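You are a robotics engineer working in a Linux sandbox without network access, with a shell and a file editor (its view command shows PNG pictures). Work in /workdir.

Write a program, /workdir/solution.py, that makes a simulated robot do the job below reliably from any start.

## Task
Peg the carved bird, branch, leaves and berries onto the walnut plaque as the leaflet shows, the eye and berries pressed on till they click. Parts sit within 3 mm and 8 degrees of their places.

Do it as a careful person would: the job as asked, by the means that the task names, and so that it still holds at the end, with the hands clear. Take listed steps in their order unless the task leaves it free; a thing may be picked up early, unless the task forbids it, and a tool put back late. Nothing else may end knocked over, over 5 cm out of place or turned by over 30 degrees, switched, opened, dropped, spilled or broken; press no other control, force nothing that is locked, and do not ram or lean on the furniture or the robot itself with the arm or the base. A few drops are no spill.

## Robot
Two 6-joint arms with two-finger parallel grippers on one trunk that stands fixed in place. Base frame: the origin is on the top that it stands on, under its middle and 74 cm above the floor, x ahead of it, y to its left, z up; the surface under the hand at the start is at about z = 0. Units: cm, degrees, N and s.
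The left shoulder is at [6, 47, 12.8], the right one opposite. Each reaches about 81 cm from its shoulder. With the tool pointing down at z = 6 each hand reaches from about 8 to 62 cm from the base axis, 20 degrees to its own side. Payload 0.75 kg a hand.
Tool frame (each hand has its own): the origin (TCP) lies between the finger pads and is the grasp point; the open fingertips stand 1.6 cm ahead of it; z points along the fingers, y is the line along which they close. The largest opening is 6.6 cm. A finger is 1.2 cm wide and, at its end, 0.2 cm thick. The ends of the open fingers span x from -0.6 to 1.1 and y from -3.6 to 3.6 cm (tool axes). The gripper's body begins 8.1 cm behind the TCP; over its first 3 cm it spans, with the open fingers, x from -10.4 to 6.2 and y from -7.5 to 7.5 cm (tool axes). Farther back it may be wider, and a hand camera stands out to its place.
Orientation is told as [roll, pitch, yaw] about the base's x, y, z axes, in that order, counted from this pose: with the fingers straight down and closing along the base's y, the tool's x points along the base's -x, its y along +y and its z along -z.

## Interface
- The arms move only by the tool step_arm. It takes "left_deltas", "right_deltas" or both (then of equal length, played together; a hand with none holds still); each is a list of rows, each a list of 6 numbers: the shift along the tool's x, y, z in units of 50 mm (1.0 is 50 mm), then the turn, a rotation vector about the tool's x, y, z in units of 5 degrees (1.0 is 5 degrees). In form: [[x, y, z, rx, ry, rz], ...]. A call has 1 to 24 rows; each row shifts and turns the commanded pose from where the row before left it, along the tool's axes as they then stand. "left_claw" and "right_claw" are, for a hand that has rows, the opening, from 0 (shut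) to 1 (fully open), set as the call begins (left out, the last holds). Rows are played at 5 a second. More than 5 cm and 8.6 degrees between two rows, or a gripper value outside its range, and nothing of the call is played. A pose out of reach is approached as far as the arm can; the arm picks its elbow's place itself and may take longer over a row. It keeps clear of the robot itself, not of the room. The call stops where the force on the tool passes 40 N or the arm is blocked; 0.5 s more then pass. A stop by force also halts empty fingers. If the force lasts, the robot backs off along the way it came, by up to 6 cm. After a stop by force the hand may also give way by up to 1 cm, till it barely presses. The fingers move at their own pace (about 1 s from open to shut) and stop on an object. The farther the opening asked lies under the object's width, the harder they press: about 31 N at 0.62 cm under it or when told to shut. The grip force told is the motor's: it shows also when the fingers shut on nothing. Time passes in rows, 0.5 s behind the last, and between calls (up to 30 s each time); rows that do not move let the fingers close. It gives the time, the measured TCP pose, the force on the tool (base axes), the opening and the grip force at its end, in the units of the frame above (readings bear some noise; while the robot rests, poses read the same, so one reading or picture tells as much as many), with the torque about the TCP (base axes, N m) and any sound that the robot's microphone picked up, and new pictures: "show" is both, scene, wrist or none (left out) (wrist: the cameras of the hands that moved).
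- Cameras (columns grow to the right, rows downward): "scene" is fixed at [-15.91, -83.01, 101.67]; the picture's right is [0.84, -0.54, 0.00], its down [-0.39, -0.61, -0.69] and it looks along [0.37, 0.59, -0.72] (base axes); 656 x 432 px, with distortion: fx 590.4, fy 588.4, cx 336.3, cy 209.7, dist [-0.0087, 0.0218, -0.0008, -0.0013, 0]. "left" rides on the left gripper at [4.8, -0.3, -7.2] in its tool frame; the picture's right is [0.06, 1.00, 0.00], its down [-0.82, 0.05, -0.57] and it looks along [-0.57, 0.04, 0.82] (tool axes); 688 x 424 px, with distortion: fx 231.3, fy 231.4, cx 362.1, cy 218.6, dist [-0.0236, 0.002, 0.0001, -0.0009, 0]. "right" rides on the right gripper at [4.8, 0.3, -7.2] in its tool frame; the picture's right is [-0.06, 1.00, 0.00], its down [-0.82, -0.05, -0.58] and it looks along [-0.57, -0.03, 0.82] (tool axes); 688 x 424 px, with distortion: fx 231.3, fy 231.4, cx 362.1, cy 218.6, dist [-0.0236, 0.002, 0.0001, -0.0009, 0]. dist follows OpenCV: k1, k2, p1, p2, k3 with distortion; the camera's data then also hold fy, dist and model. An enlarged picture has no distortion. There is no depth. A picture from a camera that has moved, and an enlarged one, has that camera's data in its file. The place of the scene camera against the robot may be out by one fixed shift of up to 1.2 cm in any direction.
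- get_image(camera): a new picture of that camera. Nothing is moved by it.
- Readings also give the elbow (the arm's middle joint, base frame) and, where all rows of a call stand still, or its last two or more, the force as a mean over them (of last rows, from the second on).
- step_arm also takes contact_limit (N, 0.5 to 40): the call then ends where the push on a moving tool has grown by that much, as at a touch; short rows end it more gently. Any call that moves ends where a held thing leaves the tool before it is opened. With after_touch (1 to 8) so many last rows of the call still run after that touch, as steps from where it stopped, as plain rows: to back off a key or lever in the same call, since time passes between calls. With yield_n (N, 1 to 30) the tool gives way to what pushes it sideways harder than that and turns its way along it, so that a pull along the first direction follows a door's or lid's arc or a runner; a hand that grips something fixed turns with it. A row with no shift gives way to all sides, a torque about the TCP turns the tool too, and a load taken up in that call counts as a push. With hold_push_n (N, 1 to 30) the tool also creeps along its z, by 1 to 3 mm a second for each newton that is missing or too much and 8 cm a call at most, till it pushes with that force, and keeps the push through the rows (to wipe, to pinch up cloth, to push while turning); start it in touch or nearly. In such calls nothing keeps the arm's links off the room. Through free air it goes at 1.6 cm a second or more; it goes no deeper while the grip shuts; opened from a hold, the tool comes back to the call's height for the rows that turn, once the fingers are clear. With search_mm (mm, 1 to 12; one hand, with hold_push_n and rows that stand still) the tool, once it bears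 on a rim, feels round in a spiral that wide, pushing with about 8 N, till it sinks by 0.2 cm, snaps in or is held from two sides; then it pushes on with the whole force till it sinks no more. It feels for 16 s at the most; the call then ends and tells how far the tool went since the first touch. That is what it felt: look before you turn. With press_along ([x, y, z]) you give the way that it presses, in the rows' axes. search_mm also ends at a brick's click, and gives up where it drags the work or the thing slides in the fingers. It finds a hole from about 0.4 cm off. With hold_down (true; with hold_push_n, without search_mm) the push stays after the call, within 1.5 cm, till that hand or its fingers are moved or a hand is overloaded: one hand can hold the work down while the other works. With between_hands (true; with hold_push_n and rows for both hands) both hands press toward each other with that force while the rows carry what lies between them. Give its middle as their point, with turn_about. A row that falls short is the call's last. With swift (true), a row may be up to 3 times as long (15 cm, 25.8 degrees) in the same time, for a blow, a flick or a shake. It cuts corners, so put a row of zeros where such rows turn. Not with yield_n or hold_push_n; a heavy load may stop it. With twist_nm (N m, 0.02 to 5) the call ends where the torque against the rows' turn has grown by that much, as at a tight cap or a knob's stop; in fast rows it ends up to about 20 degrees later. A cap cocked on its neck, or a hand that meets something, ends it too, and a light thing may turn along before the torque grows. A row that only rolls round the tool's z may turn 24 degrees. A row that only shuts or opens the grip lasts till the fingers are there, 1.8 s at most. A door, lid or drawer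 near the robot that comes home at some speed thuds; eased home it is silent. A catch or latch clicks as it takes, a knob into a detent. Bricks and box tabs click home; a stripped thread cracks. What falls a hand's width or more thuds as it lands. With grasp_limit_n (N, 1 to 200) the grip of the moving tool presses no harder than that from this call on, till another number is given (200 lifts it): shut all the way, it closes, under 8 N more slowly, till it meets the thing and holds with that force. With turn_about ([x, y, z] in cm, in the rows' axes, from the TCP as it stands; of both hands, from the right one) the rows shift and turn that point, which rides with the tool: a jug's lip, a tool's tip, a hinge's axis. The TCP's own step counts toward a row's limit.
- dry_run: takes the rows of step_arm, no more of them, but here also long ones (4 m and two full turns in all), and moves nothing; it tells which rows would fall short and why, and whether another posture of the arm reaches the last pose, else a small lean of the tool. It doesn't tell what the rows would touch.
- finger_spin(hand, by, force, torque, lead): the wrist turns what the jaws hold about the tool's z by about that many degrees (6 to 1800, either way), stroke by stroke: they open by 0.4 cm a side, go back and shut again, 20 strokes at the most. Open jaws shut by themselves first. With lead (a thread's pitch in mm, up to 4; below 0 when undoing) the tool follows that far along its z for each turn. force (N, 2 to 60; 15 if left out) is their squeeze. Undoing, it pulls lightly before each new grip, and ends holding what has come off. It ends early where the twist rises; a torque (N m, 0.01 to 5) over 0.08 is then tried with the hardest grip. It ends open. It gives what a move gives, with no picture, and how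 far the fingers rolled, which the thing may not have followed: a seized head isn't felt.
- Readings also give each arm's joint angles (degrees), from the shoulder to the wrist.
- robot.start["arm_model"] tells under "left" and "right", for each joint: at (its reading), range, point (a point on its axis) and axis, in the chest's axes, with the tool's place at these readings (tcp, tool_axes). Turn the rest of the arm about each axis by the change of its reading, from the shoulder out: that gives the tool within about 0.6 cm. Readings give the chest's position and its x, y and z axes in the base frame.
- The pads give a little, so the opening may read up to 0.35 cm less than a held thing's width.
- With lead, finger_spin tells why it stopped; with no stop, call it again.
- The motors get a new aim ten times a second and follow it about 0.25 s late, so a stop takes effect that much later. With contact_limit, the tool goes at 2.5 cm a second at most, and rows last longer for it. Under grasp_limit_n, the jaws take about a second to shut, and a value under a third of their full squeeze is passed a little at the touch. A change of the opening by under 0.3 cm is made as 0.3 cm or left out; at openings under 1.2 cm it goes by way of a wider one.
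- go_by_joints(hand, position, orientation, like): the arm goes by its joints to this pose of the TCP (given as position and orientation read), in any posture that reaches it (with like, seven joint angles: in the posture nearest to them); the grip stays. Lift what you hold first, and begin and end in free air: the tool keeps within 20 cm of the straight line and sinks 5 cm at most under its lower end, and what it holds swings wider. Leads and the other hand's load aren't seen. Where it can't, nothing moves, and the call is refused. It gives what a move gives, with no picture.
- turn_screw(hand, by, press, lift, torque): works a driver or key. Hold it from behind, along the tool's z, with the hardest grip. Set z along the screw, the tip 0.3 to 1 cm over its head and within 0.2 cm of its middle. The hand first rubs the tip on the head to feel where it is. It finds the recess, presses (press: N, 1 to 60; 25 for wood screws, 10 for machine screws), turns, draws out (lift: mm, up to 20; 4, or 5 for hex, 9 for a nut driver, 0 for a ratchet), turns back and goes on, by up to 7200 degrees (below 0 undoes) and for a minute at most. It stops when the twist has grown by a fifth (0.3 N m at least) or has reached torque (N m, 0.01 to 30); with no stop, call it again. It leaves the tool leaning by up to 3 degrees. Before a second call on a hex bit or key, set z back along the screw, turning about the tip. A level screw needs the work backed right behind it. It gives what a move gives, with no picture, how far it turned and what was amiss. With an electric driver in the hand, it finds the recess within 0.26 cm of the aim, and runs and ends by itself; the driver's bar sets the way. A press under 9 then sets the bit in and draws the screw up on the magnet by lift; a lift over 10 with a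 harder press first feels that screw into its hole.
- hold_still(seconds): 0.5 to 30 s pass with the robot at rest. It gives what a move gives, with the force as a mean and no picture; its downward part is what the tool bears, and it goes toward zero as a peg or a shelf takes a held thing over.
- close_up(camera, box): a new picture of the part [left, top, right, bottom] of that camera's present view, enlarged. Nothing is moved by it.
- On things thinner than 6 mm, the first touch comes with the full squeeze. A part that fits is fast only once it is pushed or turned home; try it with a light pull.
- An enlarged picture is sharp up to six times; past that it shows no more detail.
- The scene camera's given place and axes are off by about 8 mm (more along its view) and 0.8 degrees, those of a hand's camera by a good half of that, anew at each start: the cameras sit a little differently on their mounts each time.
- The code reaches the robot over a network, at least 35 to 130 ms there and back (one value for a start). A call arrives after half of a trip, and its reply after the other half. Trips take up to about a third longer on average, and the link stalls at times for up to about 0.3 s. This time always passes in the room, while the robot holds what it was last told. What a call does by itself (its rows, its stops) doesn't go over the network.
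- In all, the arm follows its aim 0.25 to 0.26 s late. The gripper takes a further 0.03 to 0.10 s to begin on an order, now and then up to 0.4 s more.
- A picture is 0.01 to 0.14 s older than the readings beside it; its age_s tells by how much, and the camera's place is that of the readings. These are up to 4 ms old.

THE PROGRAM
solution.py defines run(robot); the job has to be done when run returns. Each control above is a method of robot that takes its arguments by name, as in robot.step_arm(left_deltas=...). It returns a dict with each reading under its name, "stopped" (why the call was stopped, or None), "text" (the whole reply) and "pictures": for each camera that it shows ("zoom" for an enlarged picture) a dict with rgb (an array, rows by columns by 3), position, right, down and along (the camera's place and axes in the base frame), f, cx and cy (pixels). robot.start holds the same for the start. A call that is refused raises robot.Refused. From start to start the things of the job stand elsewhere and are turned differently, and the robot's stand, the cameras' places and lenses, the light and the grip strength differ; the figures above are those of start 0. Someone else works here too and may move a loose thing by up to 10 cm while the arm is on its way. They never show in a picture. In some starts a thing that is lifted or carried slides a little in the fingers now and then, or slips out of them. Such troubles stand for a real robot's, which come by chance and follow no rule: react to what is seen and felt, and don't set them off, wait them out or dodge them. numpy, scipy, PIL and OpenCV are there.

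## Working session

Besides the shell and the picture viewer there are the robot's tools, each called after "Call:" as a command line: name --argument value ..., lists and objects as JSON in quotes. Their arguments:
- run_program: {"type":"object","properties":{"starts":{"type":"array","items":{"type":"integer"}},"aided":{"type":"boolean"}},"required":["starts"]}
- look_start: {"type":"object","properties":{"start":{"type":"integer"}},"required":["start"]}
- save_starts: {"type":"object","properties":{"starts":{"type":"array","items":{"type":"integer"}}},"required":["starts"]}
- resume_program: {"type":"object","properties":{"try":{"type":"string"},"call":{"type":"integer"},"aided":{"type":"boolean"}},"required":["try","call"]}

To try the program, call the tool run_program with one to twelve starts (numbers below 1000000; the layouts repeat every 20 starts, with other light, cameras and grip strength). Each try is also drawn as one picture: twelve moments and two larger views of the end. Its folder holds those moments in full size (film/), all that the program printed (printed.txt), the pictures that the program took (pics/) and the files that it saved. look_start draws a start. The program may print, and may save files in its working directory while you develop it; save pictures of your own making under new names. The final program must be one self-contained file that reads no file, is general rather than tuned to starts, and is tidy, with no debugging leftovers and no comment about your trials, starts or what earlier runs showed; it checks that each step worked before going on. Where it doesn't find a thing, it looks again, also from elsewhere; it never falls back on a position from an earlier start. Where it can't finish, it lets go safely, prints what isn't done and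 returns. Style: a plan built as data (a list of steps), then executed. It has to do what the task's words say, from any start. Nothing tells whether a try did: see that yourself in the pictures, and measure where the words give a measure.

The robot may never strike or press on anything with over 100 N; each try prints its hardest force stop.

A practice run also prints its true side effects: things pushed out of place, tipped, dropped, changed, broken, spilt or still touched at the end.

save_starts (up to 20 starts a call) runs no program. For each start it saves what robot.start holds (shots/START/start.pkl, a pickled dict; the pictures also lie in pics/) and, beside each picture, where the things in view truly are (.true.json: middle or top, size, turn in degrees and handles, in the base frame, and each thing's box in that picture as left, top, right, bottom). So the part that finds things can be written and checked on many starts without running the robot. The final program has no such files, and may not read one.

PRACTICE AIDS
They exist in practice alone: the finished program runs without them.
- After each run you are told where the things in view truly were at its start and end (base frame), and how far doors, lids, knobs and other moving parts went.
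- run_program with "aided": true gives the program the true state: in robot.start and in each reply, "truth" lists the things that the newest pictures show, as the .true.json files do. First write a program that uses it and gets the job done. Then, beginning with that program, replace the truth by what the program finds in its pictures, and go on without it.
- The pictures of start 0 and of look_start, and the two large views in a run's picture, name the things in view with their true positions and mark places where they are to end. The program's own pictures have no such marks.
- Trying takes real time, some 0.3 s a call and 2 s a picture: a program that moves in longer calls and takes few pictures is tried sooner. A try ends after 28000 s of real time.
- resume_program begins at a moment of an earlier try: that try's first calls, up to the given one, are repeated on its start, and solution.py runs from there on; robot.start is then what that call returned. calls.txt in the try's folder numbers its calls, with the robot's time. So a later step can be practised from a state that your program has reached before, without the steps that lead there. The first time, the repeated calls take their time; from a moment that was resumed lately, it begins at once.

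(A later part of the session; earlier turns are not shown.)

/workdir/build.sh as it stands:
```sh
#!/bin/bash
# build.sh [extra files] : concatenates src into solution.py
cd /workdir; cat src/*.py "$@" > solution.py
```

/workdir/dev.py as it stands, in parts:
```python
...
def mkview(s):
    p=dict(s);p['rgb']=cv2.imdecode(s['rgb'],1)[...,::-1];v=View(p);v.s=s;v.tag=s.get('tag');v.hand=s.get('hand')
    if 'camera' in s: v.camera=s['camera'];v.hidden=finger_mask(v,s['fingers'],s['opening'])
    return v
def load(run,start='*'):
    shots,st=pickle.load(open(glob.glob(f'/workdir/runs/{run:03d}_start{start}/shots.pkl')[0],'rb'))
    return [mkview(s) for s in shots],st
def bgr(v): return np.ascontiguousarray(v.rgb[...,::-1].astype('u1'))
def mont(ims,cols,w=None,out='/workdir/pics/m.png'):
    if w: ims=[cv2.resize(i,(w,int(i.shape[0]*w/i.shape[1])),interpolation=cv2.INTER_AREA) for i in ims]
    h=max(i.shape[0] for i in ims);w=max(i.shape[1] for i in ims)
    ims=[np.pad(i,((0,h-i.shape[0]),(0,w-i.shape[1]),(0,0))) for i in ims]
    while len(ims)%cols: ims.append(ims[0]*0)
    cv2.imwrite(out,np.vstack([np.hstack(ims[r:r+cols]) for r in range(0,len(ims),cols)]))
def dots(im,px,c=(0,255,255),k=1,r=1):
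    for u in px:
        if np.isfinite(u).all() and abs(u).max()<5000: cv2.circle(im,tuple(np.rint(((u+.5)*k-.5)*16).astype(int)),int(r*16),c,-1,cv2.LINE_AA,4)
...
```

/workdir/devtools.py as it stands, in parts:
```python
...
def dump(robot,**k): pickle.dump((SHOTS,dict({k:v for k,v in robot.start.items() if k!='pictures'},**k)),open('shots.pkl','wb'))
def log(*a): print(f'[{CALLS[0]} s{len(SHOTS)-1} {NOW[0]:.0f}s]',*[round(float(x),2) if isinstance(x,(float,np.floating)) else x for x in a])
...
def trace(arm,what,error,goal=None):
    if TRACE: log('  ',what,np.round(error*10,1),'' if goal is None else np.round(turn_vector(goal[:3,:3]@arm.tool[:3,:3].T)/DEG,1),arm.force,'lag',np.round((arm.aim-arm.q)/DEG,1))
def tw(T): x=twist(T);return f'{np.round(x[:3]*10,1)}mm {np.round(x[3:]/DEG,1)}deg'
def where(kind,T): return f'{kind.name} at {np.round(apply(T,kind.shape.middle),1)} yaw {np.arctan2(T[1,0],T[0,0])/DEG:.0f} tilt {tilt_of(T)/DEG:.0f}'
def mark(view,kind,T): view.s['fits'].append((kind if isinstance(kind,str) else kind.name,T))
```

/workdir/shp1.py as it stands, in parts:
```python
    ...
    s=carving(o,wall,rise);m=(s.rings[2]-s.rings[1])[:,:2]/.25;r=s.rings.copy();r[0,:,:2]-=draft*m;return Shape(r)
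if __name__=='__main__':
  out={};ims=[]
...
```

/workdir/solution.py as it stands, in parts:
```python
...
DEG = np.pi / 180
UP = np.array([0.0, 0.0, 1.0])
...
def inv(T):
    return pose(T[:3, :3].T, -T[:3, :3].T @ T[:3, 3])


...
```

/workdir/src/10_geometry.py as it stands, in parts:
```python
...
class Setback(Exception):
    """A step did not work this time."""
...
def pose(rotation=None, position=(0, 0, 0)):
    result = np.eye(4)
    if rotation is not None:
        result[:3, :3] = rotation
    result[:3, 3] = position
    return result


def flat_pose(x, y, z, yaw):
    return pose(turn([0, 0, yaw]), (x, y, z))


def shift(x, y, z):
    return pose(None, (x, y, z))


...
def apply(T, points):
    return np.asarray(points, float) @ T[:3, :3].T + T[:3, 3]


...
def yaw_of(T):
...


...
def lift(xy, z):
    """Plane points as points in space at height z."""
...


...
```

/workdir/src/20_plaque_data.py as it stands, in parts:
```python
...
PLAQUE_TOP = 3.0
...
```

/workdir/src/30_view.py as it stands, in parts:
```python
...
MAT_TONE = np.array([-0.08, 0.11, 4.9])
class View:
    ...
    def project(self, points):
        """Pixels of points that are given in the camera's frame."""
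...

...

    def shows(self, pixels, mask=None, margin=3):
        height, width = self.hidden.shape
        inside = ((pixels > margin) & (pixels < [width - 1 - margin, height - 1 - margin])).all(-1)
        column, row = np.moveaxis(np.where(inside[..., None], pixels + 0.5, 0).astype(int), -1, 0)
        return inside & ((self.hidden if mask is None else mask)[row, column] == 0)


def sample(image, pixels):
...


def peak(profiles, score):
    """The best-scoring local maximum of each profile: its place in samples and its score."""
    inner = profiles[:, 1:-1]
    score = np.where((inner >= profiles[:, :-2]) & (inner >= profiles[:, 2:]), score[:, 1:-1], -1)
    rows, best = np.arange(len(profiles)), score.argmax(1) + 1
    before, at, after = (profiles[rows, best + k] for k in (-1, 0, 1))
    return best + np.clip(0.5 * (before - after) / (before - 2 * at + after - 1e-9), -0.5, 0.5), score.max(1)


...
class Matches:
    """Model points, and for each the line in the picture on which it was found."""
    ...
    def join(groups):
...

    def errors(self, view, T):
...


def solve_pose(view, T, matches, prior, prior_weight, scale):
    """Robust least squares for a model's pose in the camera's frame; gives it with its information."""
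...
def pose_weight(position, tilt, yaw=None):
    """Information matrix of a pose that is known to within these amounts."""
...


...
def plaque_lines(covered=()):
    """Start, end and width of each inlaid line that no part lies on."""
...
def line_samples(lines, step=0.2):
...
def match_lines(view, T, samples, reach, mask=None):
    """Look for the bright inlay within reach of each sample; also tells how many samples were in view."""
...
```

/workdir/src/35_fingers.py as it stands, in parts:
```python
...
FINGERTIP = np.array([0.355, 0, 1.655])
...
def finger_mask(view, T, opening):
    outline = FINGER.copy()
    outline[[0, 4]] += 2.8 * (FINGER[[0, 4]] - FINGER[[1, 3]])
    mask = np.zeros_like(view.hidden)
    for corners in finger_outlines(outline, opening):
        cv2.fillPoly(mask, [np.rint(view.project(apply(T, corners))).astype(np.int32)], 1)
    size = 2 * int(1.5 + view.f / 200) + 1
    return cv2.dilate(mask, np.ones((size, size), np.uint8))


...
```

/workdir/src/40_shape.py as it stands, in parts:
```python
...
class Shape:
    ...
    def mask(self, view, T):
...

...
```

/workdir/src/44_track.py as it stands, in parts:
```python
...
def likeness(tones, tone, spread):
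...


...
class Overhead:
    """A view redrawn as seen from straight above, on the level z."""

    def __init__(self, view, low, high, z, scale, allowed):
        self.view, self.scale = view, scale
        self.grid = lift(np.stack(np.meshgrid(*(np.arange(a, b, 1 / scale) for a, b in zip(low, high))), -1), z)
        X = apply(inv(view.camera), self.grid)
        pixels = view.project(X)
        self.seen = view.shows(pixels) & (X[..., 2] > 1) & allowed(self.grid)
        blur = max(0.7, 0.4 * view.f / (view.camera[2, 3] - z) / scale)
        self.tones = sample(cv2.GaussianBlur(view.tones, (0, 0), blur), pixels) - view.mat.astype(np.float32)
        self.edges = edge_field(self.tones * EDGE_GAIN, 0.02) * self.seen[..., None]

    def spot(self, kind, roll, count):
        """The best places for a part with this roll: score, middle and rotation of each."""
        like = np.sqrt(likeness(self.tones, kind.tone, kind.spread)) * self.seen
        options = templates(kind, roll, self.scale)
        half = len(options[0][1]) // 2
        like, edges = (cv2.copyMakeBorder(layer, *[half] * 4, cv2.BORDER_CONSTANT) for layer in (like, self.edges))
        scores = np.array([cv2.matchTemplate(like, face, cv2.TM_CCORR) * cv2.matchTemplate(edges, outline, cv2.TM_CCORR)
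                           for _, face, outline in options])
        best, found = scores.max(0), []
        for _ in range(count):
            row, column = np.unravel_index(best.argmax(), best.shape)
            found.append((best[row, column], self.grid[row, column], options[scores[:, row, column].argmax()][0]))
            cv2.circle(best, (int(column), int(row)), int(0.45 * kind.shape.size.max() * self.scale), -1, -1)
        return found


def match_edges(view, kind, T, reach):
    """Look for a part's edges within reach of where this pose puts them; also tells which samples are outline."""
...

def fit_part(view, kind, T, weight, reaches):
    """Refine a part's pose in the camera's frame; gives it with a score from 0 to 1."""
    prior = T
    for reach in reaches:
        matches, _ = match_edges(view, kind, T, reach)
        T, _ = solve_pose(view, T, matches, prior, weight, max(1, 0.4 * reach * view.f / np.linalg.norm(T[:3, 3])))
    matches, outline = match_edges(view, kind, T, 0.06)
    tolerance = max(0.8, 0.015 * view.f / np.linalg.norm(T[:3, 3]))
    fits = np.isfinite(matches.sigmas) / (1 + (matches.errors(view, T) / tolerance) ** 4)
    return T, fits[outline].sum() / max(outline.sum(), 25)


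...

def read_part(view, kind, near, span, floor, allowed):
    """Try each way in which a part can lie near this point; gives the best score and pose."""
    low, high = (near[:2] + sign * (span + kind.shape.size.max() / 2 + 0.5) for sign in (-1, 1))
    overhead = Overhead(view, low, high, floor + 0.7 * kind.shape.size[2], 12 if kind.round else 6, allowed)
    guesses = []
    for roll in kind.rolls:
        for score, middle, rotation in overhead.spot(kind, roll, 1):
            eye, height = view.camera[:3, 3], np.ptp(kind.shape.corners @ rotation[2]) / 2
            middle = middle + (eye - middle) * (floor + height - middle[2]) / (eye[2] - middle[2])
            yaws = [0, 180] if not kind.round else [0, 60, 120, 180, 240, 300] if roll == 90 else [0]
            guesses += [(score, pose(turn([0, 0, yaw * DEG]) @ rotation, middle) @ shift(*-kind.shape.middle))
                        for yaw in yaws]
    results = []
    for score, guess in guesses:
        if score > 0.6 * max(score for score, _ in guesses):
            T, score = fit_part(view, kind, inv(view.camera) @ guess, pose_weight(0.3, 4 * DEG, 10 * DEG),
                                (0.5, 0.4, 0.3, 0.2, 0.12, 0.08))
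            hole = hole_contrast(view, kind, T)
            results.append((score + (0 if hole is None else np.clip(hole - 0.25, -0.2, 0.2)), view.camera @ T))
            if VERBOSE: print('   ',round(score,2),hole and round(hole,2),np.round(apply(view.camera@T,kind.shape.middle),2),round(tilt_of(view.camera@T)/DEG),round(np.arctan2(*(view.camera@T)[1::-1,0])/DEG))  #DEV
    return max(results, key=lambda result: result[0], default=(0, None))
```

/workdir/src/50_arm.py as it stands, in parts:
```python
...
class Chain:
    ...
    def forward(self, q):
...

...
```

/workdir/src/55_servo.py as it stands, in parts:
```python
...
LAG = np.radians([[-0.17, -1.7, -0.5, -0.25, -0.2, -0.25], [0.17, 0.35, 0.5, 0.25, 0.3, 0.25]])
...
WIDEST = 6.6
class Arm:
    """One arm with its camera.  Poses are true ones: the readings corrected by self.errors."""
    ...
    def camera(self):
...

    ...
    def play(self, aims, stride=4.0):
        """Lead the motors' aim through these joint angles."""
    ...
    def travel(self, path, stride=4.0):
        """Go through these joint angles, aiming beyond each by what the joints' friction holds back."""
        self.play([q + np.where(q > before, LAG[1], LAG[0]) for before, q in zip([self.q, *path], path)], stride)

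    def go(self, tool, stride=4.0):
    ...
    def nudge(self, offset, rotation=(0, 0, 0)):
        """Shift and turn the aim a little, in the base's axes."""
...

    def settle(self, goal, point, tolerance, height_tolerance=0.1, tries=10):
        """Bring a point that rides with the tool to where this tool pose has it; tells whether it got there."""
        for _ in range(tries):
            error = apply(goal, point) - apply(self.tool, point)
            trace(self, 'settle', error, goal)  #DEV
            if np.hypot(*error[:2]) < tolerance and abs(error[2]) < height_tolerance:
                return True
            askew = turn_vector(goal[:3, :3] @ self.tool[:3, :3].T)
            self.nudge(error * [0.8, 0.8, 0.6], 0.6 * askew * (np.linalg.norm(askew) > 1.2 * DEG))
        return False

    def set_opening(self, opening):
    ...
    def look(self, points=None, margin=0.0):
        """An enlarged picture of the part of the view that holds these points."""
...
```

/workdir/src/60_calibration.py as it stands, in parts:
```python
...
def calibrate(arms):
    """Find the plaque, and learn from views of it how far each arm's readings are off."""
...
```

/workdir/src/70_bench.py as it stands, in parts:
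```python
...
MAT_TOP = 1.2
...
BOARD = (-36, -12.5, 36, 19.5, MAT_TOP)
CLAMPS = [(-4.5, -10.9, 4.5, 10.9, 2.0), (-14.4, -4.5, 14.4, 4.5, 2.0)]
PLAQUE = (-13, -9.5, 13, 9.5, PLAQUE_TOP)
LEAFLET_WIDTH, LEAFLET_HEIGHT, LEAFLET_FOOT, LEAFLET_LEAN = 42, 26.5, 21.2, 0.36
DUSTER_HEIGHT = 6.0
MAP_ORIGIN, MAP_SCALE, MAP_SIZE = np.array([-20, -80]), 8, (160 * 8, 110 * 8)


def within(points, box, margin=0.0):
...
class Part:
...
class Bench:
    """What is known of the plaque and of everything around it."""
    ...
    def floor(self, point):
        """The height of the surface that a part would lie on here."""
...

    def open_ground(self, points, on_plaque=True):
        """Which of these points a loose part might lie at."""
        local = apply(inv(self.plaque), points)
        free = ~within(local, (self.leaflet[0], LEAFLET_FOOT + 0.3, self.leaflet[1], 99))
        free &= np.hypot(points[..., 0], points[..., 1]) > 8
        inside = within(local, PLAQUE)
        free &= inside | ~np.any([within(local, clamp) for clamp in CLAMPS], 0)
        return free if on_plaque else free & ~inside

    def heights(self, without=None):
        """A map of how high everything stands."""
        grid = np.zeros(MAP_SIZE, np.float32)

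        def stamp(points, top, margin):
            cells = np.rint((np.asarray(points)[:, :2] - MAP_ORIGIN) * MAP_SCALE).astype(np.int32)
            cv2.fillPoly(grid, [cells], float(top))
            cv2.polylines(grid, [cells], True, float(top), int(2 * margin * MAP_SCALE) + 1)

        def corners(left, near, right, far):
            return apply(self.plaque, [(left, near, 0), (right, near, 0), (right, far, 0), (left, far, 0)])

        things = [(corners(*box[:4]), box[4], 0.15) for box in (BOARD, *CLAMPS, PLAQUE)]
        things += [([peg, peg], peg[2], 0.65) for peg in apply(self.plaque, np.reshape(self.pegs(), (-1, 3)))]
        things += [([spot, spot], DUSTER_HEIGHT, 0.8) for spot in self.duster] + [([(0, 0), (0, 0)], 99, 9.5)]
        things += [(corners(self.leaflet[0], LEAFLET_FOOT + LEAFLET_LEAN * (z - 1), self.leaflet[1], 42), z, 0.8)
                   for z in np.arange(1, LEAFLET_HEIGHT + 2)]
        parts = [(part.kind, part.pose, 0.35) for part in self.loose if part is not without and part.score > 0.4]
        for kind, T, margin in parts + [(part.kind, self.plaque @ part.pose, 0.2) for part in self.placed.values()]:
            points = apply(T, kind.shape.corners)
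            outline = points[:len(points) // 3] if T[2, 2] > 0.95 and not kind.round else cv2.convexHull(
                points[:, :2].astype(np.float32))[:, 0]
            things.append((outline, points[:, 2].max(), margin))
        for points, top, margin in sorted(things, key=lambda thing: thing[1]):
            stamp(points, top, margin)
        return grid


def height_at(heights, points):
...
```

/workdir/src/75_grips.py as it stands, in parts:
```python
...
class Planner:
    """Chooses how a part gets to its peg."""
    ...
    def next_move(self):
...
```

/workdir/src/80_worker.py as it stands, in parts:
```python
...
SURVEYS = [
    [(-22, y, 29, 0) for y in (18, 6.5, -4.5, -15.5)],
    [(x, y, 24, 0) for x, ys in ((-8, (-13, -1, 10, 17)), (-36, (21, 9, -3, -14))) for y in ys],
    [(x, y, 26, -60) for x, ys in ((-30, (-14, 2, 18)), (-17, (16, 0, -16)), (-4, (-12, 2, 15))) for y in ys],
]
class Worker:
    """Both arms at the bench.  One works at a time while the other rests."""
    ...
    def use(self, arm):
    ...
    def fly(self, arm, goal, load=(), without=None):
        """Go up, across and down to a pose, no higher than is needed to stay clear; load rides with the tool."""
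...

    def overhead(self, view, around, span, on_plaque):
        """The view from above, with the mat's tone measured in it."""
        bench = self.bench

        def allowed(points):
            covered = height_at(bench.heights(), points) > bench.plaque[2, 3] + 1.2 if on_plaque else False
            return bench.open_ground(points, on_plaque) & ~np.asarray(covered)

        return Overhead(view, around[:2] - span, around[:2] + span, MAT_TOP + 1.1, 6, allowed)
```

```bash
cd /workdir && python3 - <<'EOF'
s=open('src/80_worker.py').read()
s=s[:s.index('    def overhead(self')]
s+='''    def look(self, arm, points=None, margin=0.0):
        """A picture, with the mat's tone measured in it where the mat is in view."""
        view = arm.look(points, margin)
        height, width = view.hidden.shape
        pixels = np.stack(np.meshgrid(np.arange(4, width, 8), np.arange(4, height, 8)), -1)
        local = apply(inv(self.bench.plaque), view.ground(pixels, MAT_TOP))
        tones = view.tones[4::8, 4::8][view.shows(pixels) & within(local, BOARD, -1) & ~within(local, PLAQUE, 1)]
        tones = tones[(abs(tones - MAT_TONE) < [0.1, 0.15, 0.8]).all(1)]
        if len(tones) > 150:
            view.mat = arm.mat = np.median(tones, 0)
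        view.s['mat'] = view.mat  #DEV
        return view

    def survey(self, sweep):
        """Look over the whole bench, and note where parts seem to lie."""
        TAG[0] = 'survey'  #DEV
        bench, views = self.bench, []
        for arm in sorted(self.arms, key=lambda arm: arm is not self.busy):
            if arm.opening < WIDEST - 0.3:
                arm.set_opening(WIDEST)
            for x, y, distance, yaw in SURVEYS[sweep]:
                target = apply(bench.plaque, [x * arm.sign, y, MAT_TOP - PLAQUE_TOP])
                if self.face(arm, target, distance, yaw * arm.sign * DEG):
                    views.append(self.look(arm, [target], 0.42 * distance))
        if sweep == 0:
            bench.note_bystanders(views)
        wanted = [step.kind for step in PLAN if step.name not in bench.placed]
        found = []
        for view in views:
            eye = view.camera[:2, 3]
            overhead = Overhead(view, eye - 27, eye + 27, MAT_TOP + 1.1, 6, bench.open_ground(sweep > 0), bench.on_rim)
            for kind in set(wanted):
                for score, middle, rotation in overhead.spot(kind, 0, wanted.count(kind) + 1):
                    middle = view.toward(middle, bench.floor(middle) + 1.1) - 0.3 * UP
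                    found.append(Part(kind, pose(rotation, middle) @ shift(*-kind.shape.middle), score))
        bench.loose = []
        for part in sorted(found, key=lambda part: -part.score):
            rivals = [other for other in bench.loose if np.linalg.norm(other.middle - part.middle)
                      < 0.35 * (other.kind.shape.size[0] + part.kind.shape.size[0]) + 0.4]
            if part.score > 0.2 and not any(other.kind is part.kind or other.score > 1.3 * part.score for other in rivals):
                bench.loose.append(part)
        log('survey', bench.leaflet, len(bench.duster), '; '.join(f'{p.kind.name} {p.middle[0]:.0f},{p.middle[1]:.0f} {p.score:.2f}' for p in bench.loose))  #DEV

    def inspect(self, part):
        """Look closely at what seems to be a part; tells whether it is one, and sets its pose."""
        TAG[0] = 'inspect'  #DEV
        bench, kind = self.bench, part.kind
        size, best = kind.shape.size[0], 0.6
        arms = sorted(self.arms, key=lambda arm: -arm.sign * part.middle[1] - 6 * (arm is self.busy))
        for distance, span in ((14, 1.5), (17, 3)):
            arm = next((arm for arm in arms if self.face(arm, part.middle, distance + 0.6 * size)), None)
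            if arm is None:
                break
            view = self.look(arm, [part.middle], 0.5 * size + span)
            score, T = read_part(view, kind, part.middle, span, bench.floor, bench.open_ground(True))
            log('inspect', score, T is not None and where(kind, T))  #DEV
            if T is not None: mark(view, kind, inv(view.camera) @ T)  #DEV
            if score > best:
                best, part.pose, part.score = score, T, 1.0
            if not 0.25 < score < 0.8:
                break
        return best > 0.6

    def find(self, kind):
        """A loose part of this kind, freshly seen."""
        for sweep in (None, 0, 1, 2):
            if sweep is not None:
                self.survey(sweep)
            for part in sorted((part for part in self.bench.loose if part.kind is kind), key=lambda part: -part.score)[:3]:
                if self.inspect(part):
                    return part
                self.bench.loose.remove(part)
        raise Setback(f"no {kind.name} was found")

    def track(self, arm, kind, T, spread=0.3, angle=5 * DEG):
        """See a part anew that should be at about this pose; gives its pose and a score."""
        view = self.look(arm, apply(T, kind.shape.corners), 0.3 + spread)
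        seen, score = fit_part(view, kind, inv(view.camera) @ T, pose_weight(spread, angle),
                               (0.5, 0.35, 0.25, 0.15, 0.1, 0.06))
        mark(view, kind, seen)  #DEV
        log('track', kind.name, score, tw(inv(T) @ view.camera @ seen))  #DEV
        return view.camera @ seen, score

    def locate_plaque(self, arm, hold=None):
        """The plaque's pose as this arm sees it from where it stands."""
        bench, view = self.bench, self.look(arm)
        if hold:
            view.hidden |= grown(hold.kind.shape.mask(view, arm.fingers @ hold.pose), 4)
        T, share = fit_assembly(view, inv(view.camera) @ bench.plaque, bench.placed)
        mark(view, 'plaque', T)  #DEV
        log('plaque', share, tw(inv(bench.plaque) @ view.camera @ T))  #DEV
        if share < 0.4:
            raise Setback("the plaque was not seen")
        plaque = view.camera @ T
        if np.linalg.norm(plaque[:2, 3] - bench.plaque[:2, 3]) > 0.2:
            bench.plaque = flat_pose(*plaque[:2, 3], PLAQUE_TOP, yaw_of(plaque))
        return plaque
'''
open('src/80_worker.py','w').write(s)

s=open('src/30_view.py').read()
s=s.replace('''    def shows(self''','''    def toward(self, point, z):
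        """Where the ray through this point meets the level z."""
        eye = self.camera[:3, 3]
        return point + (eye - point) * (z - point[2]) / (eye[2] - point[2])

    def shows(self''')
s=s.replace('''def peak(profiles''','''def grown(mask, pixels):
    return cv2.dilate(mask, np.ones((2 * pixels + 1,) * 2, np.uint8))


def peak(profiles''')
open('src/30_view.py','w').write(s)
s=open('src/35_fingers.py').read()
s=s.replace('''    size = 2 * int(1.5 + view.f / 200) + 1
    return cv2.dilate(mask, np.ones((size, size), np.uint8))''','''    return grown(mask, int(1.5 + view.f / 200))''')
open('src/35_fingers.py','w').write(s)

s=open('src/44_track.py').read()
s=s.replace("z, scale, allowed):","z, scale, allowed, on_rim=None):")
s=s.replace('''* self.seen[..., None]

''','''* self.seen[..., None]
        if on_rim:
            self.edges[on_rim(self.grid)] = 0

''')
s=s.replace('''        half = len(options[0][1]) // 2
        like, edges = (cv2.copyMakeBorder(layer, *[half] * 4, cv2.BORDER_CONSTANT) for layer in (like, self.edges))
''','''        half = len(options[0][1]) // 2
        left, top, width, height = cv2.boundingRect((cv2.blur(like, (3, 3)) > 0.4).astype(np.uint8))
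        if not width:
            return []
        like, edges = (cv2.copyMakeBorder(layer, *[half] * 4, cv2.BORDER_CONSTANT)[
            top:top + height + 2 * half, left:left + width + 2 * half] for layer in (like, self.edges))
''').replace('''            found.append((best[row, column], self.grid[row, column], options[scores[:, row, column].argmax()][0]))''','''            rotation = options[scores[:, row, column].argmax()][0]
            found.append((best[row, column], self.grid[top + row, left + column], rotation))''')
s=s.replace("high, floor + 0.7","high, floor(near) + 0.7").replace('''            eye, height = view.camera[:3, 3], np.ptp(kind.shape.corners @ rotation[2]) / 2
            middle = middle + (eye - middle) * (floor + height - middle[2]) / (eye[2] - middle[2])
''','''            middle = view.toward(middle, floor(middle) + np.ptp(kind.shape.corners @ rotation[2]) / 2)
''')
s+='''

def fit_assembly(view, T, placed):
    """Refine the plaque's pose in the camera's frame by its inlay and its parts; also gives the share found."""
    samples, prior, hidden = line_samples(plaque_lines(placed)), T, view.hidden
    for reach in (0.4, 0.3, 0.2, 0.12, 0.1):
        masks = {name: grown(part.kind.shape.mask(view, T @ part.pose), 2) for name, part in placed.items()}
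        lines, count = match_lines(view, T, samples, reach, np.max([hidden, *masks.values()], 0))
        groups = [lines]
        for name, part in placed.items():
            if masks[name].any():
                view.hidden = np.max([hidden] + [mask for other, mask in masks.items() if other != name], 0)
                matches, outline = match_edges(view, part.kind, T @ part.pose, reach)
                groups.append(Matches(apply(part.pose, matches.points)[outline], matches.pixels[outline],
                                      matches.normals[outline], 2 * matches.sigmas[outline]))
                count += outline.sum()
        view.hidden = hidden
        matches = Matches.join(groups)
        T, _ = solve_pose(view, T, matches, prior, pose_weight(0.2, 0.3 * DEG, 0.6 * DEG),
                          max(1, 0.4 * reach * view.f / np.linalg.norm(T[:3, 3])))
    view.dev = matches  #DEV
    return T, ((abs(matches.errors(view, T)) < 1.2) & np.isfinite(matches.sigmas)).sum() / max(count, 40)
'''
open('src/44_track.py','w').write(s)

s=open('src/70_bench.py').read()
a=s.index('    def open_ground');b=s.index('    def heights')
s=s[:a]+'''    def open_ground(self, on_plaque):
        """A test for the points at which a loose part might lie."""
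        heights = self.heights(loose=False)

        def allowed(points):
            local, height = apply(inv(self.plaque), points), height_at(heights, points)
            hidden = within(local, (self.leaflet[0], LEAFLET_FOOT + 0.5, self.leaflet[1], 99))
            clamped = np.any([within(local, clamp) for clamp in CLAMPS], 0)
            return np.where(within(local, PLAQUE), on_plaque & (height < PLAQUE_TOP + 1.2),
                            ~hidden & ~clamped & (np.hypot(points[..., 0], points[..., 1]) > 8))
        return allowed

    def on_rim(self, points):
        local = apply(inv(self.plaque), points)
        return within(local, BOARD, 0.7) & ~within(local, BOARD, -0.9)

    def note_bystanders(self, views):
        """Find the leaflet by its white paper and the duster by its yellow."""
        def tones_at(view, points):
            X = apply(inv(view.camera), points)
            pixels = view.project(X)
            return sample(view.tones, pixels) - view.mat, view.shows(pixels) & (X[..., 2] > 1)

        along, up = np.meshgrid(np.arange(-36, 36, 0.25), np.arange(0.4, 3, 0.2))
        face = apply(self.plaque, np.dstack([along, LEAFLET_FOOT + 0.3 + LEAFLET_LEAN * up, up - PLAQUE_TOP]))
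        ground = lift(np.dstack(np.meshgrid(np.arange(5, 65, 0.5), np.arange(-60, 60, 0.5))), 2.5)
        paper, yellow = np.zeros(along.shape[1]), np.zeros(ground.shape[:2], np.uint8)
        for view in views:
            tones, seen = tones_at(view, face)
            paper += (np.where(tones[..., 1] < 0, 1, -1) * seen).sum(0)
            tones, seen = tones_at(view, ground)
            yellow |= seen & (tones[..., 0] > 0.1) & (tones[..., 1] > 0.55)
        start = along[0, np.convolve(np.sign(paper), np.ones(4 * LEAFLET_WIDTH), "valid").argmax()]
        self.leaflet = (start - 0.3, start + LEAFLET_WIDTH + 0.3)
        yellow = cv2.morphologyEx(cv2.morphologyEx(yellow, cv2.MORPH_CLOSE, np.ones((3, 3))), cv2.MORPH_OPEN, np.ones((5, 5)))
        self.duster = ground[::2, ::2][yellow[::2, ::2] > 0]

'''+s[b:]
s=s.replace("def heights(self, without=None):","def heights(self, without=None, loose=True):").replace("for part in self.loose if part is not without and part.score > 0.4]","for part in self.loose\n                 if loose and part is not without and part.score > 0.4]")
open('src/70_bench.py','w').write(s)

s=open('src/55_servo.py').read()
s=s.replace('''        self.play([q + np.where(q > before, LAG[1], LAG[0]) for before, q in zip([self.q, *path], path)], stride)
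''','''        self.play([q + np.where(end > start, LAG[1], LAG[0])
                   for start, end in zip([self.q, *path], path) for q in (start, end)], stride)
''')
s=s.replace('''        for _ in range(tries):
            error = apply(goal, point) - apply(self.tool, point)
            trace(self, 'settle', error, goal)  #DEV
            if np.hypot(*error[:2]) < tolerance and abs(error[2]) < height_tolerance:
                return True
''','''        for _ in range(tries):
            error = apply(goal, point) - apply(self.tool, point)
            trace(self, 'settle', error, goal)  #DEV
            if np.hypot(*error[:2]) < tolerance and abs(error[2]) < height_tolerance:
                return True
            if self.lead() > 1.3:
                break
''')
s=s.replace('''    def settle(self''','''    def lead(self):
        """How far the aim lies under the tool; it grows where the hand bears on something."""
        return self.chain.forward(self.q)[2, 3] - self.chain.forward(self.aim)[2, 3]

    def settle(self''')
open('src/55_servo.py','w').write(s)
EOF
cat > src/85_skills.py <<'EOF'


# --------------------------------------------------------------------------------- handling parts

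@dataclass
class Hold:
    """A part between an arm's fingers, posed in the tool's frame."""
    arm: Arm
    part: Part
    pose: np.ndarray
    width: float

    @property
    def kind(self):
        return self.part.kind


def check_hold(worker, hold):
    """See how the part now sits between the fingers."""
    arm = hold.arm
    if arm.opening < hold.width - 0.6:
        raise Setback("the part is not between the fingers")
    T, score = worker.track(arm, hold.kind, arm.tool @ hold.pose)
    if score < 0.5:
        raise Setback("the part was not seen between the fingers")
    hold.pose = inv(arm.tool) @ T


def pick(worker, part, move):
    TAG[0] = 'pick'  #DEV
    arm, grip = move.arm, move.grip
    worker.use(arm)
    worker.fly(arm, shift(0, 0, 3.5) @ move.start @ grip.tool)
    T, score = worker.track(arm, part.kind, move.start, 0.2, 2 * DEG)
    if score < 0.5:
        raise Setback("the part is no longer where it was seen")
    goal = T @ grip.tool
    arm.set_opening(grip.opening)
    arm.go(shift(0, 0, 1.9) @ goal, 1.0)
    arm.settle(shift(0, 0, 1.5) @ goal, FINGERTIP, 0.15, 0.4)
    arm.settle(goal, FINGERTIP, 0.15)
    arm.set_opening(0)
    log('gripped', arm.opening, 'of', grip.width, tw(inv(goal) @ arm.tool), arm.reply[arm.side + '_finger_force'])  #DEV
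    held = inv(arm.tool) @ T
    held[1, 3] = inv(grip.tool)[1, 3]
    hold = Hold(arm, part, held, grip.width)
    arm.go(shift(0, 0, 2.5) @ arm.tool, 1.0)
    check_hold(worker, hold)
    return hold


def let_go(arm):
    arm.set_opening(arm.opening + 2 * FINGER_ROOM)
    arm.go(shift(0, 0, 3.5) @ arm.tool, 1.0)
    arm.set_opening(WIDEST)


def carry(worker, hold, T):
    worker.fly(hold.arm, T @ inv(hold.pose), apply(hold.pose, hold.kind.shape.corners), hold.part)
    check_hold(worker, hold)


def lower(arm, goal, point, until, lead):
    """Go down in short steps, keeping a point of the tool over its goal; gives the height that is left."""
    while True:
        error = apply(goal, point) - apply(arm.tool, point)
        trace(arm, 'lower', error, goal)  #DEV
        if -error[2] < until or arm.lead() > lead:
            return -error[2]
        arm.nudge([*0.7 * error[:2], -0.2])


def peg(worker, hold, step, end):
    TAG[0] = 'peg'  #DEV
    arm, bench = hold.arm, worker.bench
    place = inv(bench.plaque) @ end
    carry(worker, hold, shift(0, 0, step.peg + 2.5) @ end)
    goal = worker.locate_plaque(arm, hold) @ place @ inv(hold.pose)
    arm.go(shift(0, 0, step.peg + 0.9) @ goal, 1.0)
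    check_hold(worker, hold)
    goal = worker.locate_plaque(arm, hold) @ place @ inv(hold.pose)
    point = hold.pose[:3, 3]
    arm.settle(shift(0, 0, step.peg + 0.2) @ goal, point, 0.04, 0.1, 15)
    left = lower(arm, goal, point, -0.5, 1.5)
    check_hold(worker, hold)
    log('left', left, tw(inv(worker.locate_plaque(arm, hold) @ place) @ arm.tool @ hold.pose))  #DEV
    let_go(arm)
    plaque = worker.locate_plaque(arm)
    T, score = worker.track(arm, step.kind, plaque @ place)
    bench.placed[step.name] = Part(step.kind, inv(plaque) @ T)
    bench.loose.remove(hold.part)
EOF
cat > e9.py <<'EOF'
def run(robot):
    global TRACE
    try:
        arms=[Arm(robot,s) for s in('left','right')]
        TAG[0]='cal';bench=Bench(calibrate(arms));w=Worker(arms,bench);w.survey(0)
        for step in [PLAN[0],PLAN[2],PLAN[5],PLAN[10]]:
            part=w.find(step.kind);move=Planner(arms,bench,part,step).next_move()
            log('move',step.name,move.cost,move.arm.side,move.final,tw(move.grip.tool))
            TRACE=step.name in('branch','leaf 1','berry 1')
            hold=pick(w,part,move);peg(w,hold,step,move.end)
    finally: dump(robot)
EOF
./build.sh devtools.py e9.py; python3 -c "import solution"
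```

```text
(no output)
```

Call:
run_program --starts '[0]'

```text
start 0: the program crashed; ended at 97 s after 56 calls; force stops 0; side effects: none; picture: runs/020_start0/film.png
truly, at the start (base frame, cm): carved branch middle [47.2, 1.6, 2.0], turned 81.0 degrees; carved bird body middle [23.5, 23.5, 2.4], turned 16.0 degrees; carved tail middle [31.7, 39.2, 0.8], turned -74.0 degrees; carved wing middle [44.0, 24.9, 1.9], turned 171.0 degrees; carved leaf middle [21.0, -18.8, 2.0], turned 28.0 degrees; carved leaf middle [30.7, -22.9, 2.0], turned 92.0 degrees; carved leaf middle [17.5, -32.5, 0.8], turned -14.0 degrees; carved leaf middle [31.2, -29.5, 2.0], turned -70.0 degrees; carved leaf middle [49.3, -13.2, 2.0], turned 136.0 degrees; eye bead middle [38.9, 16.5, 1.7], turned -70.0 degrees; wooden berry middle [47.7, -7.8, 2.0], turned 60.0 degrees; wooden berry middle [36.4, -23.1, 2.0], turned -151.0 degrees; wooden berry middle [48.1, -32.6, 2.0], turned 175.0 degrees; walnut plaque middle [32.7, 0.0, 2.6], turned -90.0 degrees; bird plaque project board middle [36.2, 0.0, 1.0], turned -90.0 degrees; leaflet middle [63.5, 0.0, 13.3], turned -90.0 degrees
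truly, at the end (base frame, cm): carved branch middle [47.2, 1.6, 2.0], turned 81.0 degrees; carved bird body middle [23.5, 23.5, 2.4], turned 16.0 degrees; carved tail middle [31.7, 39.2, 0.8], turned -74.0 degrees; carved wing middle [44.0, 24.9, 1.9], turned 171.0 degrees; carved leaf middle [21.0, -18.8, 2.0], turned 28.0 degrees; carved leaf middle [30.7, -22.9, 2.0], turned 92.0 degrees; carved leaf middle [17.5, -32.5, 0.8], turned -14.0 degrees; carved leaf middle [31.2, -29.5, 2.0], turned -70.0 degrees; carved leaf middle [49.3, -13.2, 2.0], turned 136.0 degrees; eye bead middle [38.9, 16.5, 1.7], turned -70.0 degrees; wooden berry middle [36.4, -23.1, 2.0], turned -151.0 degrees; wooden berry middle [48.1, -32.6, 2.0], turned 175.0 degrees; duster middle [28.5, -44.2, 1.9], its own corners [[37.2, -44.5, 0.1], [25.9, -50.6, 0.1], [28.7, -39.4, 0.1], [34.9, -42.9, 3.6]], 17% lying open; walnut plaque middle [32.7, 0.0, 2.6], turned -90.0 degrees; bird plaque project board middle [36.2, 0.0, 1.0], turned -90.0 degrees
[3 s0 0s] fingers 0.97 [ 0.44  0.29 -0.05 -0.   -0.    0.  ]
[5 s1 3s] fingers 0.94 [ 0.58 -0.36 -0.41 -0.    0.    0.  ]
[53 s23 86s] survey (np.float64(-21.05), np.float64(21.55)) 61 leaf 31,-30 0.93; leaf 30,-23 0.91; wing 43,25 0.89; leaf 49,-13 0.86; berry 36,-23 0.85; leaf 17,-33 0.76; berry 48,-33 0.76; berry 47,-8 0.74; eye 38,17 0.73; body 23,23 0.65; leaf 21,-19 0.59; tail 31,40 0.45; branch 14,33 0.35; branch 9,15 0.30; branch 52,10 0.29; branch 17,-11 0.28; branch 55,-28 0.26
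[56 s24 94s] inspect 0.63 branch at [19.  31.5  1.5] yaw -90 tilt 91
[58 s25 97s] inspect 0.79 branch at [19.3 31.6  1.5] yaw -90 tilt 86
Traceback (most recent call last):
  File "solution.py", line 1526, in run
    log('move',step.name,move.cost,move.arm.side,move.final,tw(move.grip.tool))
                         ^^^^^^^^^
AttributeError: 'NoneType' object has no attribute 'cost'
```

```bash
cd /workdir && cat > sh.py <<'EOF'
"""sh.py run start idx... : shows shots with their fits"""
from dev import *
KN={k.name:k for k in KINDS}
def overlay(v,r=None):
    im=bgr(v)
    for name,T in v.s.get('fits',[]):
        if name=='plaque':
            p=line_samples(plaque_lines(),.3)[0];X=apply(T,p);dots(im,v.project(X)[X[:,2]>1],(255,0,255),r=r or 1)
        else:
            ix,u,n,o=KN[name].shape.edges(v,T);dots(im,u[o],r=r or 1.5);dots(im,u[~o],(255,255,0),r=r or 1.5)
    return im
if __name__=='__main__':
    vs,_=load(int(sys.argv[1]),sys.argv[2]);ix=[]
    for a in sys.argv[3:]:
        ix+=list(range(int(a.split('-')[0]),int(a.split('-')[-1])+1))
    ims=[]
    for i in ix:
        im=overlay(vs[i]);cv2.putText(im,f's{i}',(4,26),0,.9,(255,255,255),2);ims.append(im)
    n=len(ix);cols=min(n,2 if n<5 else 3 if n<10 else 4);mont(ims,cols,min(688,1400//cols))
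EOF
sed -i "s/    if 'camera' in s: v.camera/    if 'mat' in s: v.mat=s['mat']\n    if 'camera' in s: v.camera/" dev.py; sed -i 's/^PLQ=/VERBOSE=0\ndef log(*a): print(*a)\nPLQ=/' dev.py; python3 sh.py 20 0 16-25
```

```text
(no output)
```

View /workdir/pics/m.png

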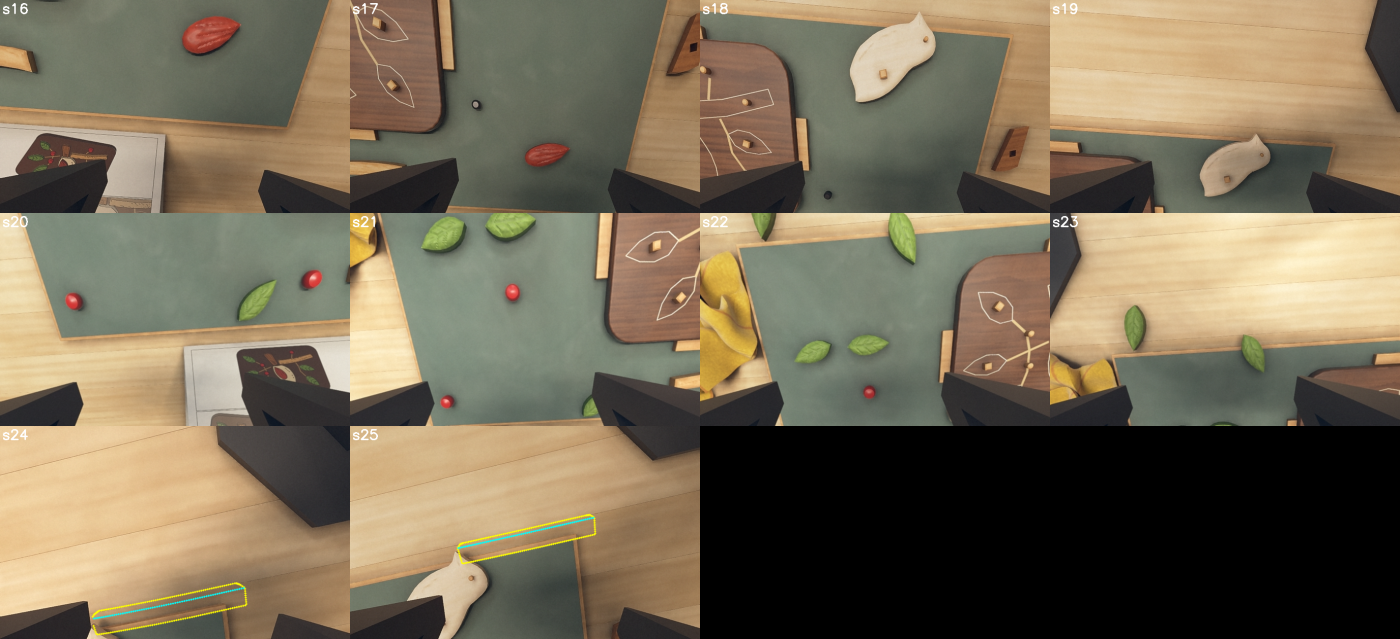

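```bash
cd /workdir && python3 - <<'EOF'
s=open('src/80_worker.py').read()
s=s.replace("views.append(self.look(arm, [target], 0.42 * distance))","views.append(self.look(arm, [target], 0.62 * distance))").replace("[(-22, y, 29, 0) for","[(-20, y, 29, 0) for")
s=s.replace("bench.floor, bench.open_ground(True))","bench)")
s=s.replace('''        for sweep in (None, 0, 1, 2):
            if sweep is not None:
                self.survey(sweep)
            for part in sorted((part for part in self.bench.loose if part.kind is kind), key=lambda part: -part.score)[:3]:
''','''        for sweep, least in ((None, 0.35), (0, 0.3), (1, 0.2), (2, 0.2)):
            if sweep is not None:
                self.survey(sweep)
            candidates = [part for part in self.bench.loose if part.kind is kind and part.score > least]
            for part in sorted(candidates, key=lambda part: -part.score)[:3]:
''')
open('src/80_worker.py','w').write(s)
s=open('src/44_track.py').read()
s=s.replace("def read_part(view, kind, near, span, floor, allowed):","def read_part(view, kind, near, span, bench):").replace("floor(near)","bench.floor(near)").replace("floor(middle)","bench.floor(middle)").replace("12 if kind.round else 6, allowed)","12 if kind.round else 6,\n                        bench.open_ground(True), bench.on_rim)")
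s=s.replace('''    return T, fits[outline].sum() / max(outline.sum(), 25)
''','''    sides = [outline & (matches.normals @ way > 0.7) for way in np.r_[axes(matches.pixels), -axes(matches.pixels)]]
    weakest = min([fits[side].mean() for side in sides if side.sum() > 4], default=0)
    inside = cv2.erode(kind.shape.mask(view, T), np.ones((5, 5))) > view.hidden
    like = likeness(view.tones[inside][::7] - view.mat, kind.tone, np.multiply(kind.spread, (1.3, 1.3, 3))) > 0.1
    return T, fits[outline].sum() / max(outline.sum(), 25) * min(1, 0.6 + 0.7 * weakest) * min(1, like.sum() / (0.7 * len(like) + 1))
''')
s=s.replace('''def fit_part(''','''def axes(pixels):
    """The two main directions of a cloud of pixels."""
    return np.linalg.eigh(np.cov(pixels.T))[1].T if len(pixels) > 2 else np.eye(2)


def fit_part(''')
open('src/44_track.py','w').write(s)
s=open('src/70_bench.py').read()
s=s.replace(''' + [([(0, 0), (0, 0)], 99, 9.5)]''','''
        things += [([spot, spot], top, radius) for spot, top, radius in ROBOT_FEET]''').replace("DUSTER_HEIGHT = 6.0\n","DUSTER_HEIGHT = 6.0\nROBOT_FEET = [((0, 0), 99, 9.5), ((6, 47), 15, 10), ((6, -47), 15, 10)]\n")
open('src/70_bench.py','w').write(s)
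EOF
./build.sh devtools.py e9.py; python3 -c "import solution"
```

```text
(no output)
```

Call:
run_program --starts '[0]'

```text
start 0: the program crashed; ended at 169 s after 130 calls; force stops 0; side effects: none; picture: runs/021_start0/film.png
truly, at the start (base frame, cm): carved branch middle [47.2, 1.6, 2.0], turned 81.0 degrees; carved bird body middle [23.5, 23.5, 2.4], turned 16.0 degrees; carved tail middle [31.7, 39.2, 0.8], turned -74.0 degrees; carved wing middle [44.0, 24.9, 1.9], turned 171.0 degrees; carved leaf middle [21.0, -18.8, 2.0], turned 28.0 degrees; carved leaf middle [30.7, -22.9, 2.0], turned 92.0 degrees; carved leaf middle [17.5, -32.5, 0.8], turned -14.0 degrees; carved leaf middle [31.2, -29.5, 2.0], turned -70.0 degrees; carved leaf middle [49.3, -13.2, 2.0], turned 136.0 degrees; eye bead middle [38.9, 16.5, 1.7], turned -70.0 degrees; wooden berry middle [47.7, -7.8, 2.0], turned 60.0 degrees; wooden berry middle [36.4, -23.1, 2.0], turned -151.0 degrees; wooden berry middle [48.1, -32.6, 2.0], turned 175.0 degrees; walnut plaque middle [32.7, 0.0, 2.6], turned -90.0 degrees; bird plaque project board middle [36.2, 0.0, 1.0], turned -90.0 degrees; leaflet middle [63.5, 0.0, 13.3], turned -90.0 degrees
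truly, at the end (base frame, cm): carved branch middle [28.9, 5.5, 3.8], turned -90.0 degrees; carved bird body middle [23.7, 23.2, 2.4], turned 14.0 degrees; carved tail middle [31.7, 39.2, 0.8], turned -74.0 degrees; carved wing middle [44.0, 24.9, 1.9], turned 171.0 degrees; carved leaf middle [21.0, -18.8, 2.0], turned 27.0 degrees; carved leaf middle [30.7, -22.9, 2.0], turned 92.0 degrees; carved leaf middle [17.5, -32.5, 0.8], turned -14.0 degrees; carved leaf middle [31.2, -29.5, 2.0], turned -70.0 degrees; carved leaf middle [49.3, -13.2, 2.0], turned 136.0 degrees; eye bead middle [38.9, 16.5, 1.7], turned -70.0 degrees; wooden berry middle [36.4, -23.1, 2.0], turned -151.0 degrees; wooden berry middle [48.1, -32.6, 2.0], turned 175.0 degrees; duster middle [28.5, -44.2, 1.9], its own corners [[37.2, -44.5, 0.1], [25.9, -50.6, 0.1], [28.7, -39.4, 0.1], [34.9, -42.9, 3.6]], 17% lying open; walnut plaque middle [32.7, 0.0, 2.6], turned -90.0 degrees; bird plaque project board middle [36.2, 0.0, 1.0], turned -90.0 degrees; leaflet middle [63.5, 0.0, 13.3], turned -90.0 degrees
0.1] [  6.3 -14.   15.8] lag [-0.1  0.1  1.   0.  -1.2  0.1]
[108 s30 147s]    lower [-0.2  0.4 -0.3] [1.2 1.1 0.2] [  6.6 -14.2  17.3] lag [-0.1  0.5  0.8  0.1 -1.   0.1]
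[109 s30 148s]    lower [-0.2  0.4 -0.3] [1.2 1.1 0.2] [  5.1 -12.9  19. ] lag [-0.1  0.5  1.1  0.1 -1.4  0.1]
[110 s30 148s]    lower [-0.2  0.5 -0.3] [1.3 1.1 0.1] [  6.  -11.4  20.6] lag [-0.1  0.6  1.3  0.1 -1.6  0.1]
[111 s30 149s]    lower [-0.4  0.5 -0.2] [1.4 1.2 0.1] [  3.  -10.6  22.1] lag [-0.1  0.8  1.4  0.1 -1.7  0.1]
[112 s30 150s]    lower [-0.4  0.7 -0.1] [1.7 1.4 0.1] [  4.2 -10.   22.9] lag [-0.1  1.1  1.4  0.1 -1.6  0.1]
[113 s31 150s] track branch 0.9 [-0.8  0.1  1.4]mm [0.9 2.6 0.1]deg
[114 s32 150s] plaque 0.94 [ 0.2  0.2 -0. ]mm [ 0.  -0.1 -0.1]deg
[114 s32 150s] left 0.01 [-0.6  0.3  1.7]mm [2.1 0.7 0.1]deg
[118 s33 154s] plaque 0.73 [-0.   0.3  0.4]mm [ 0.1  0.  -0.1]deg
[119 s34 154s] track branch 0.97 [ 0.5  0.6 -0. ]mm [1.3 0.5 0. ]deg
[121 s35 157s] inspect 0.91 body at [23. 23.  2.] yaw -52 tilt 2
[121 s35 157s] move body 0.0 left True [ 3.6 -0.2 19. ]mm [  0. 180.   0.]deg
[123 s36 159s] track body 0.96 [-0.2  0.4 -0.4]mm [1.  3.1 0.2]deg
[131 s36 167s] gripped 4.98 of 5.03 [ 0.5  0.2 -0.2]mm [-0.2 -0.8  0.4]deg 30.9
[132 s36 169s] REPLY stopped in row 6 (left hand): the held thing left the tool; the commanded pose is now the measured one ['stopped in row 6 (left hand): the held thing left the tool; the commanded pose is now the measured one']
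Traceback (most recent call last):
  File "solution.py", line 1541, in run
    hold=pick(w,part,move);peg(w,hold,step,move.end)
  File "solution.py", line 1468, in pick
    arm.go(shift(0, 0, 2.5) @ arm.tool, 1.0)
    ~~~~~~^^^^^^^^^^^^^^^^^^^^^^^^^^^^^^^^^^
  File "solution.py", line 803, in go
    self.travel([q], stride)
    ~~~~~~~~~~~^^^^^^^^^^^^^
  File "solution.py", line 796, in travel
    self.play([q + np.where(end > start, LAG[1], LAG[0])
    ~~~~~~~~~^^^^^^^^^^^^^^^^^^^^^^^^^^^^^^^^^^^^^^^^^^^
  File "solution.py", line 791, in play
    raise Setback("the arm was stopped")
<run_path>.Setback: the arm was stopped
```

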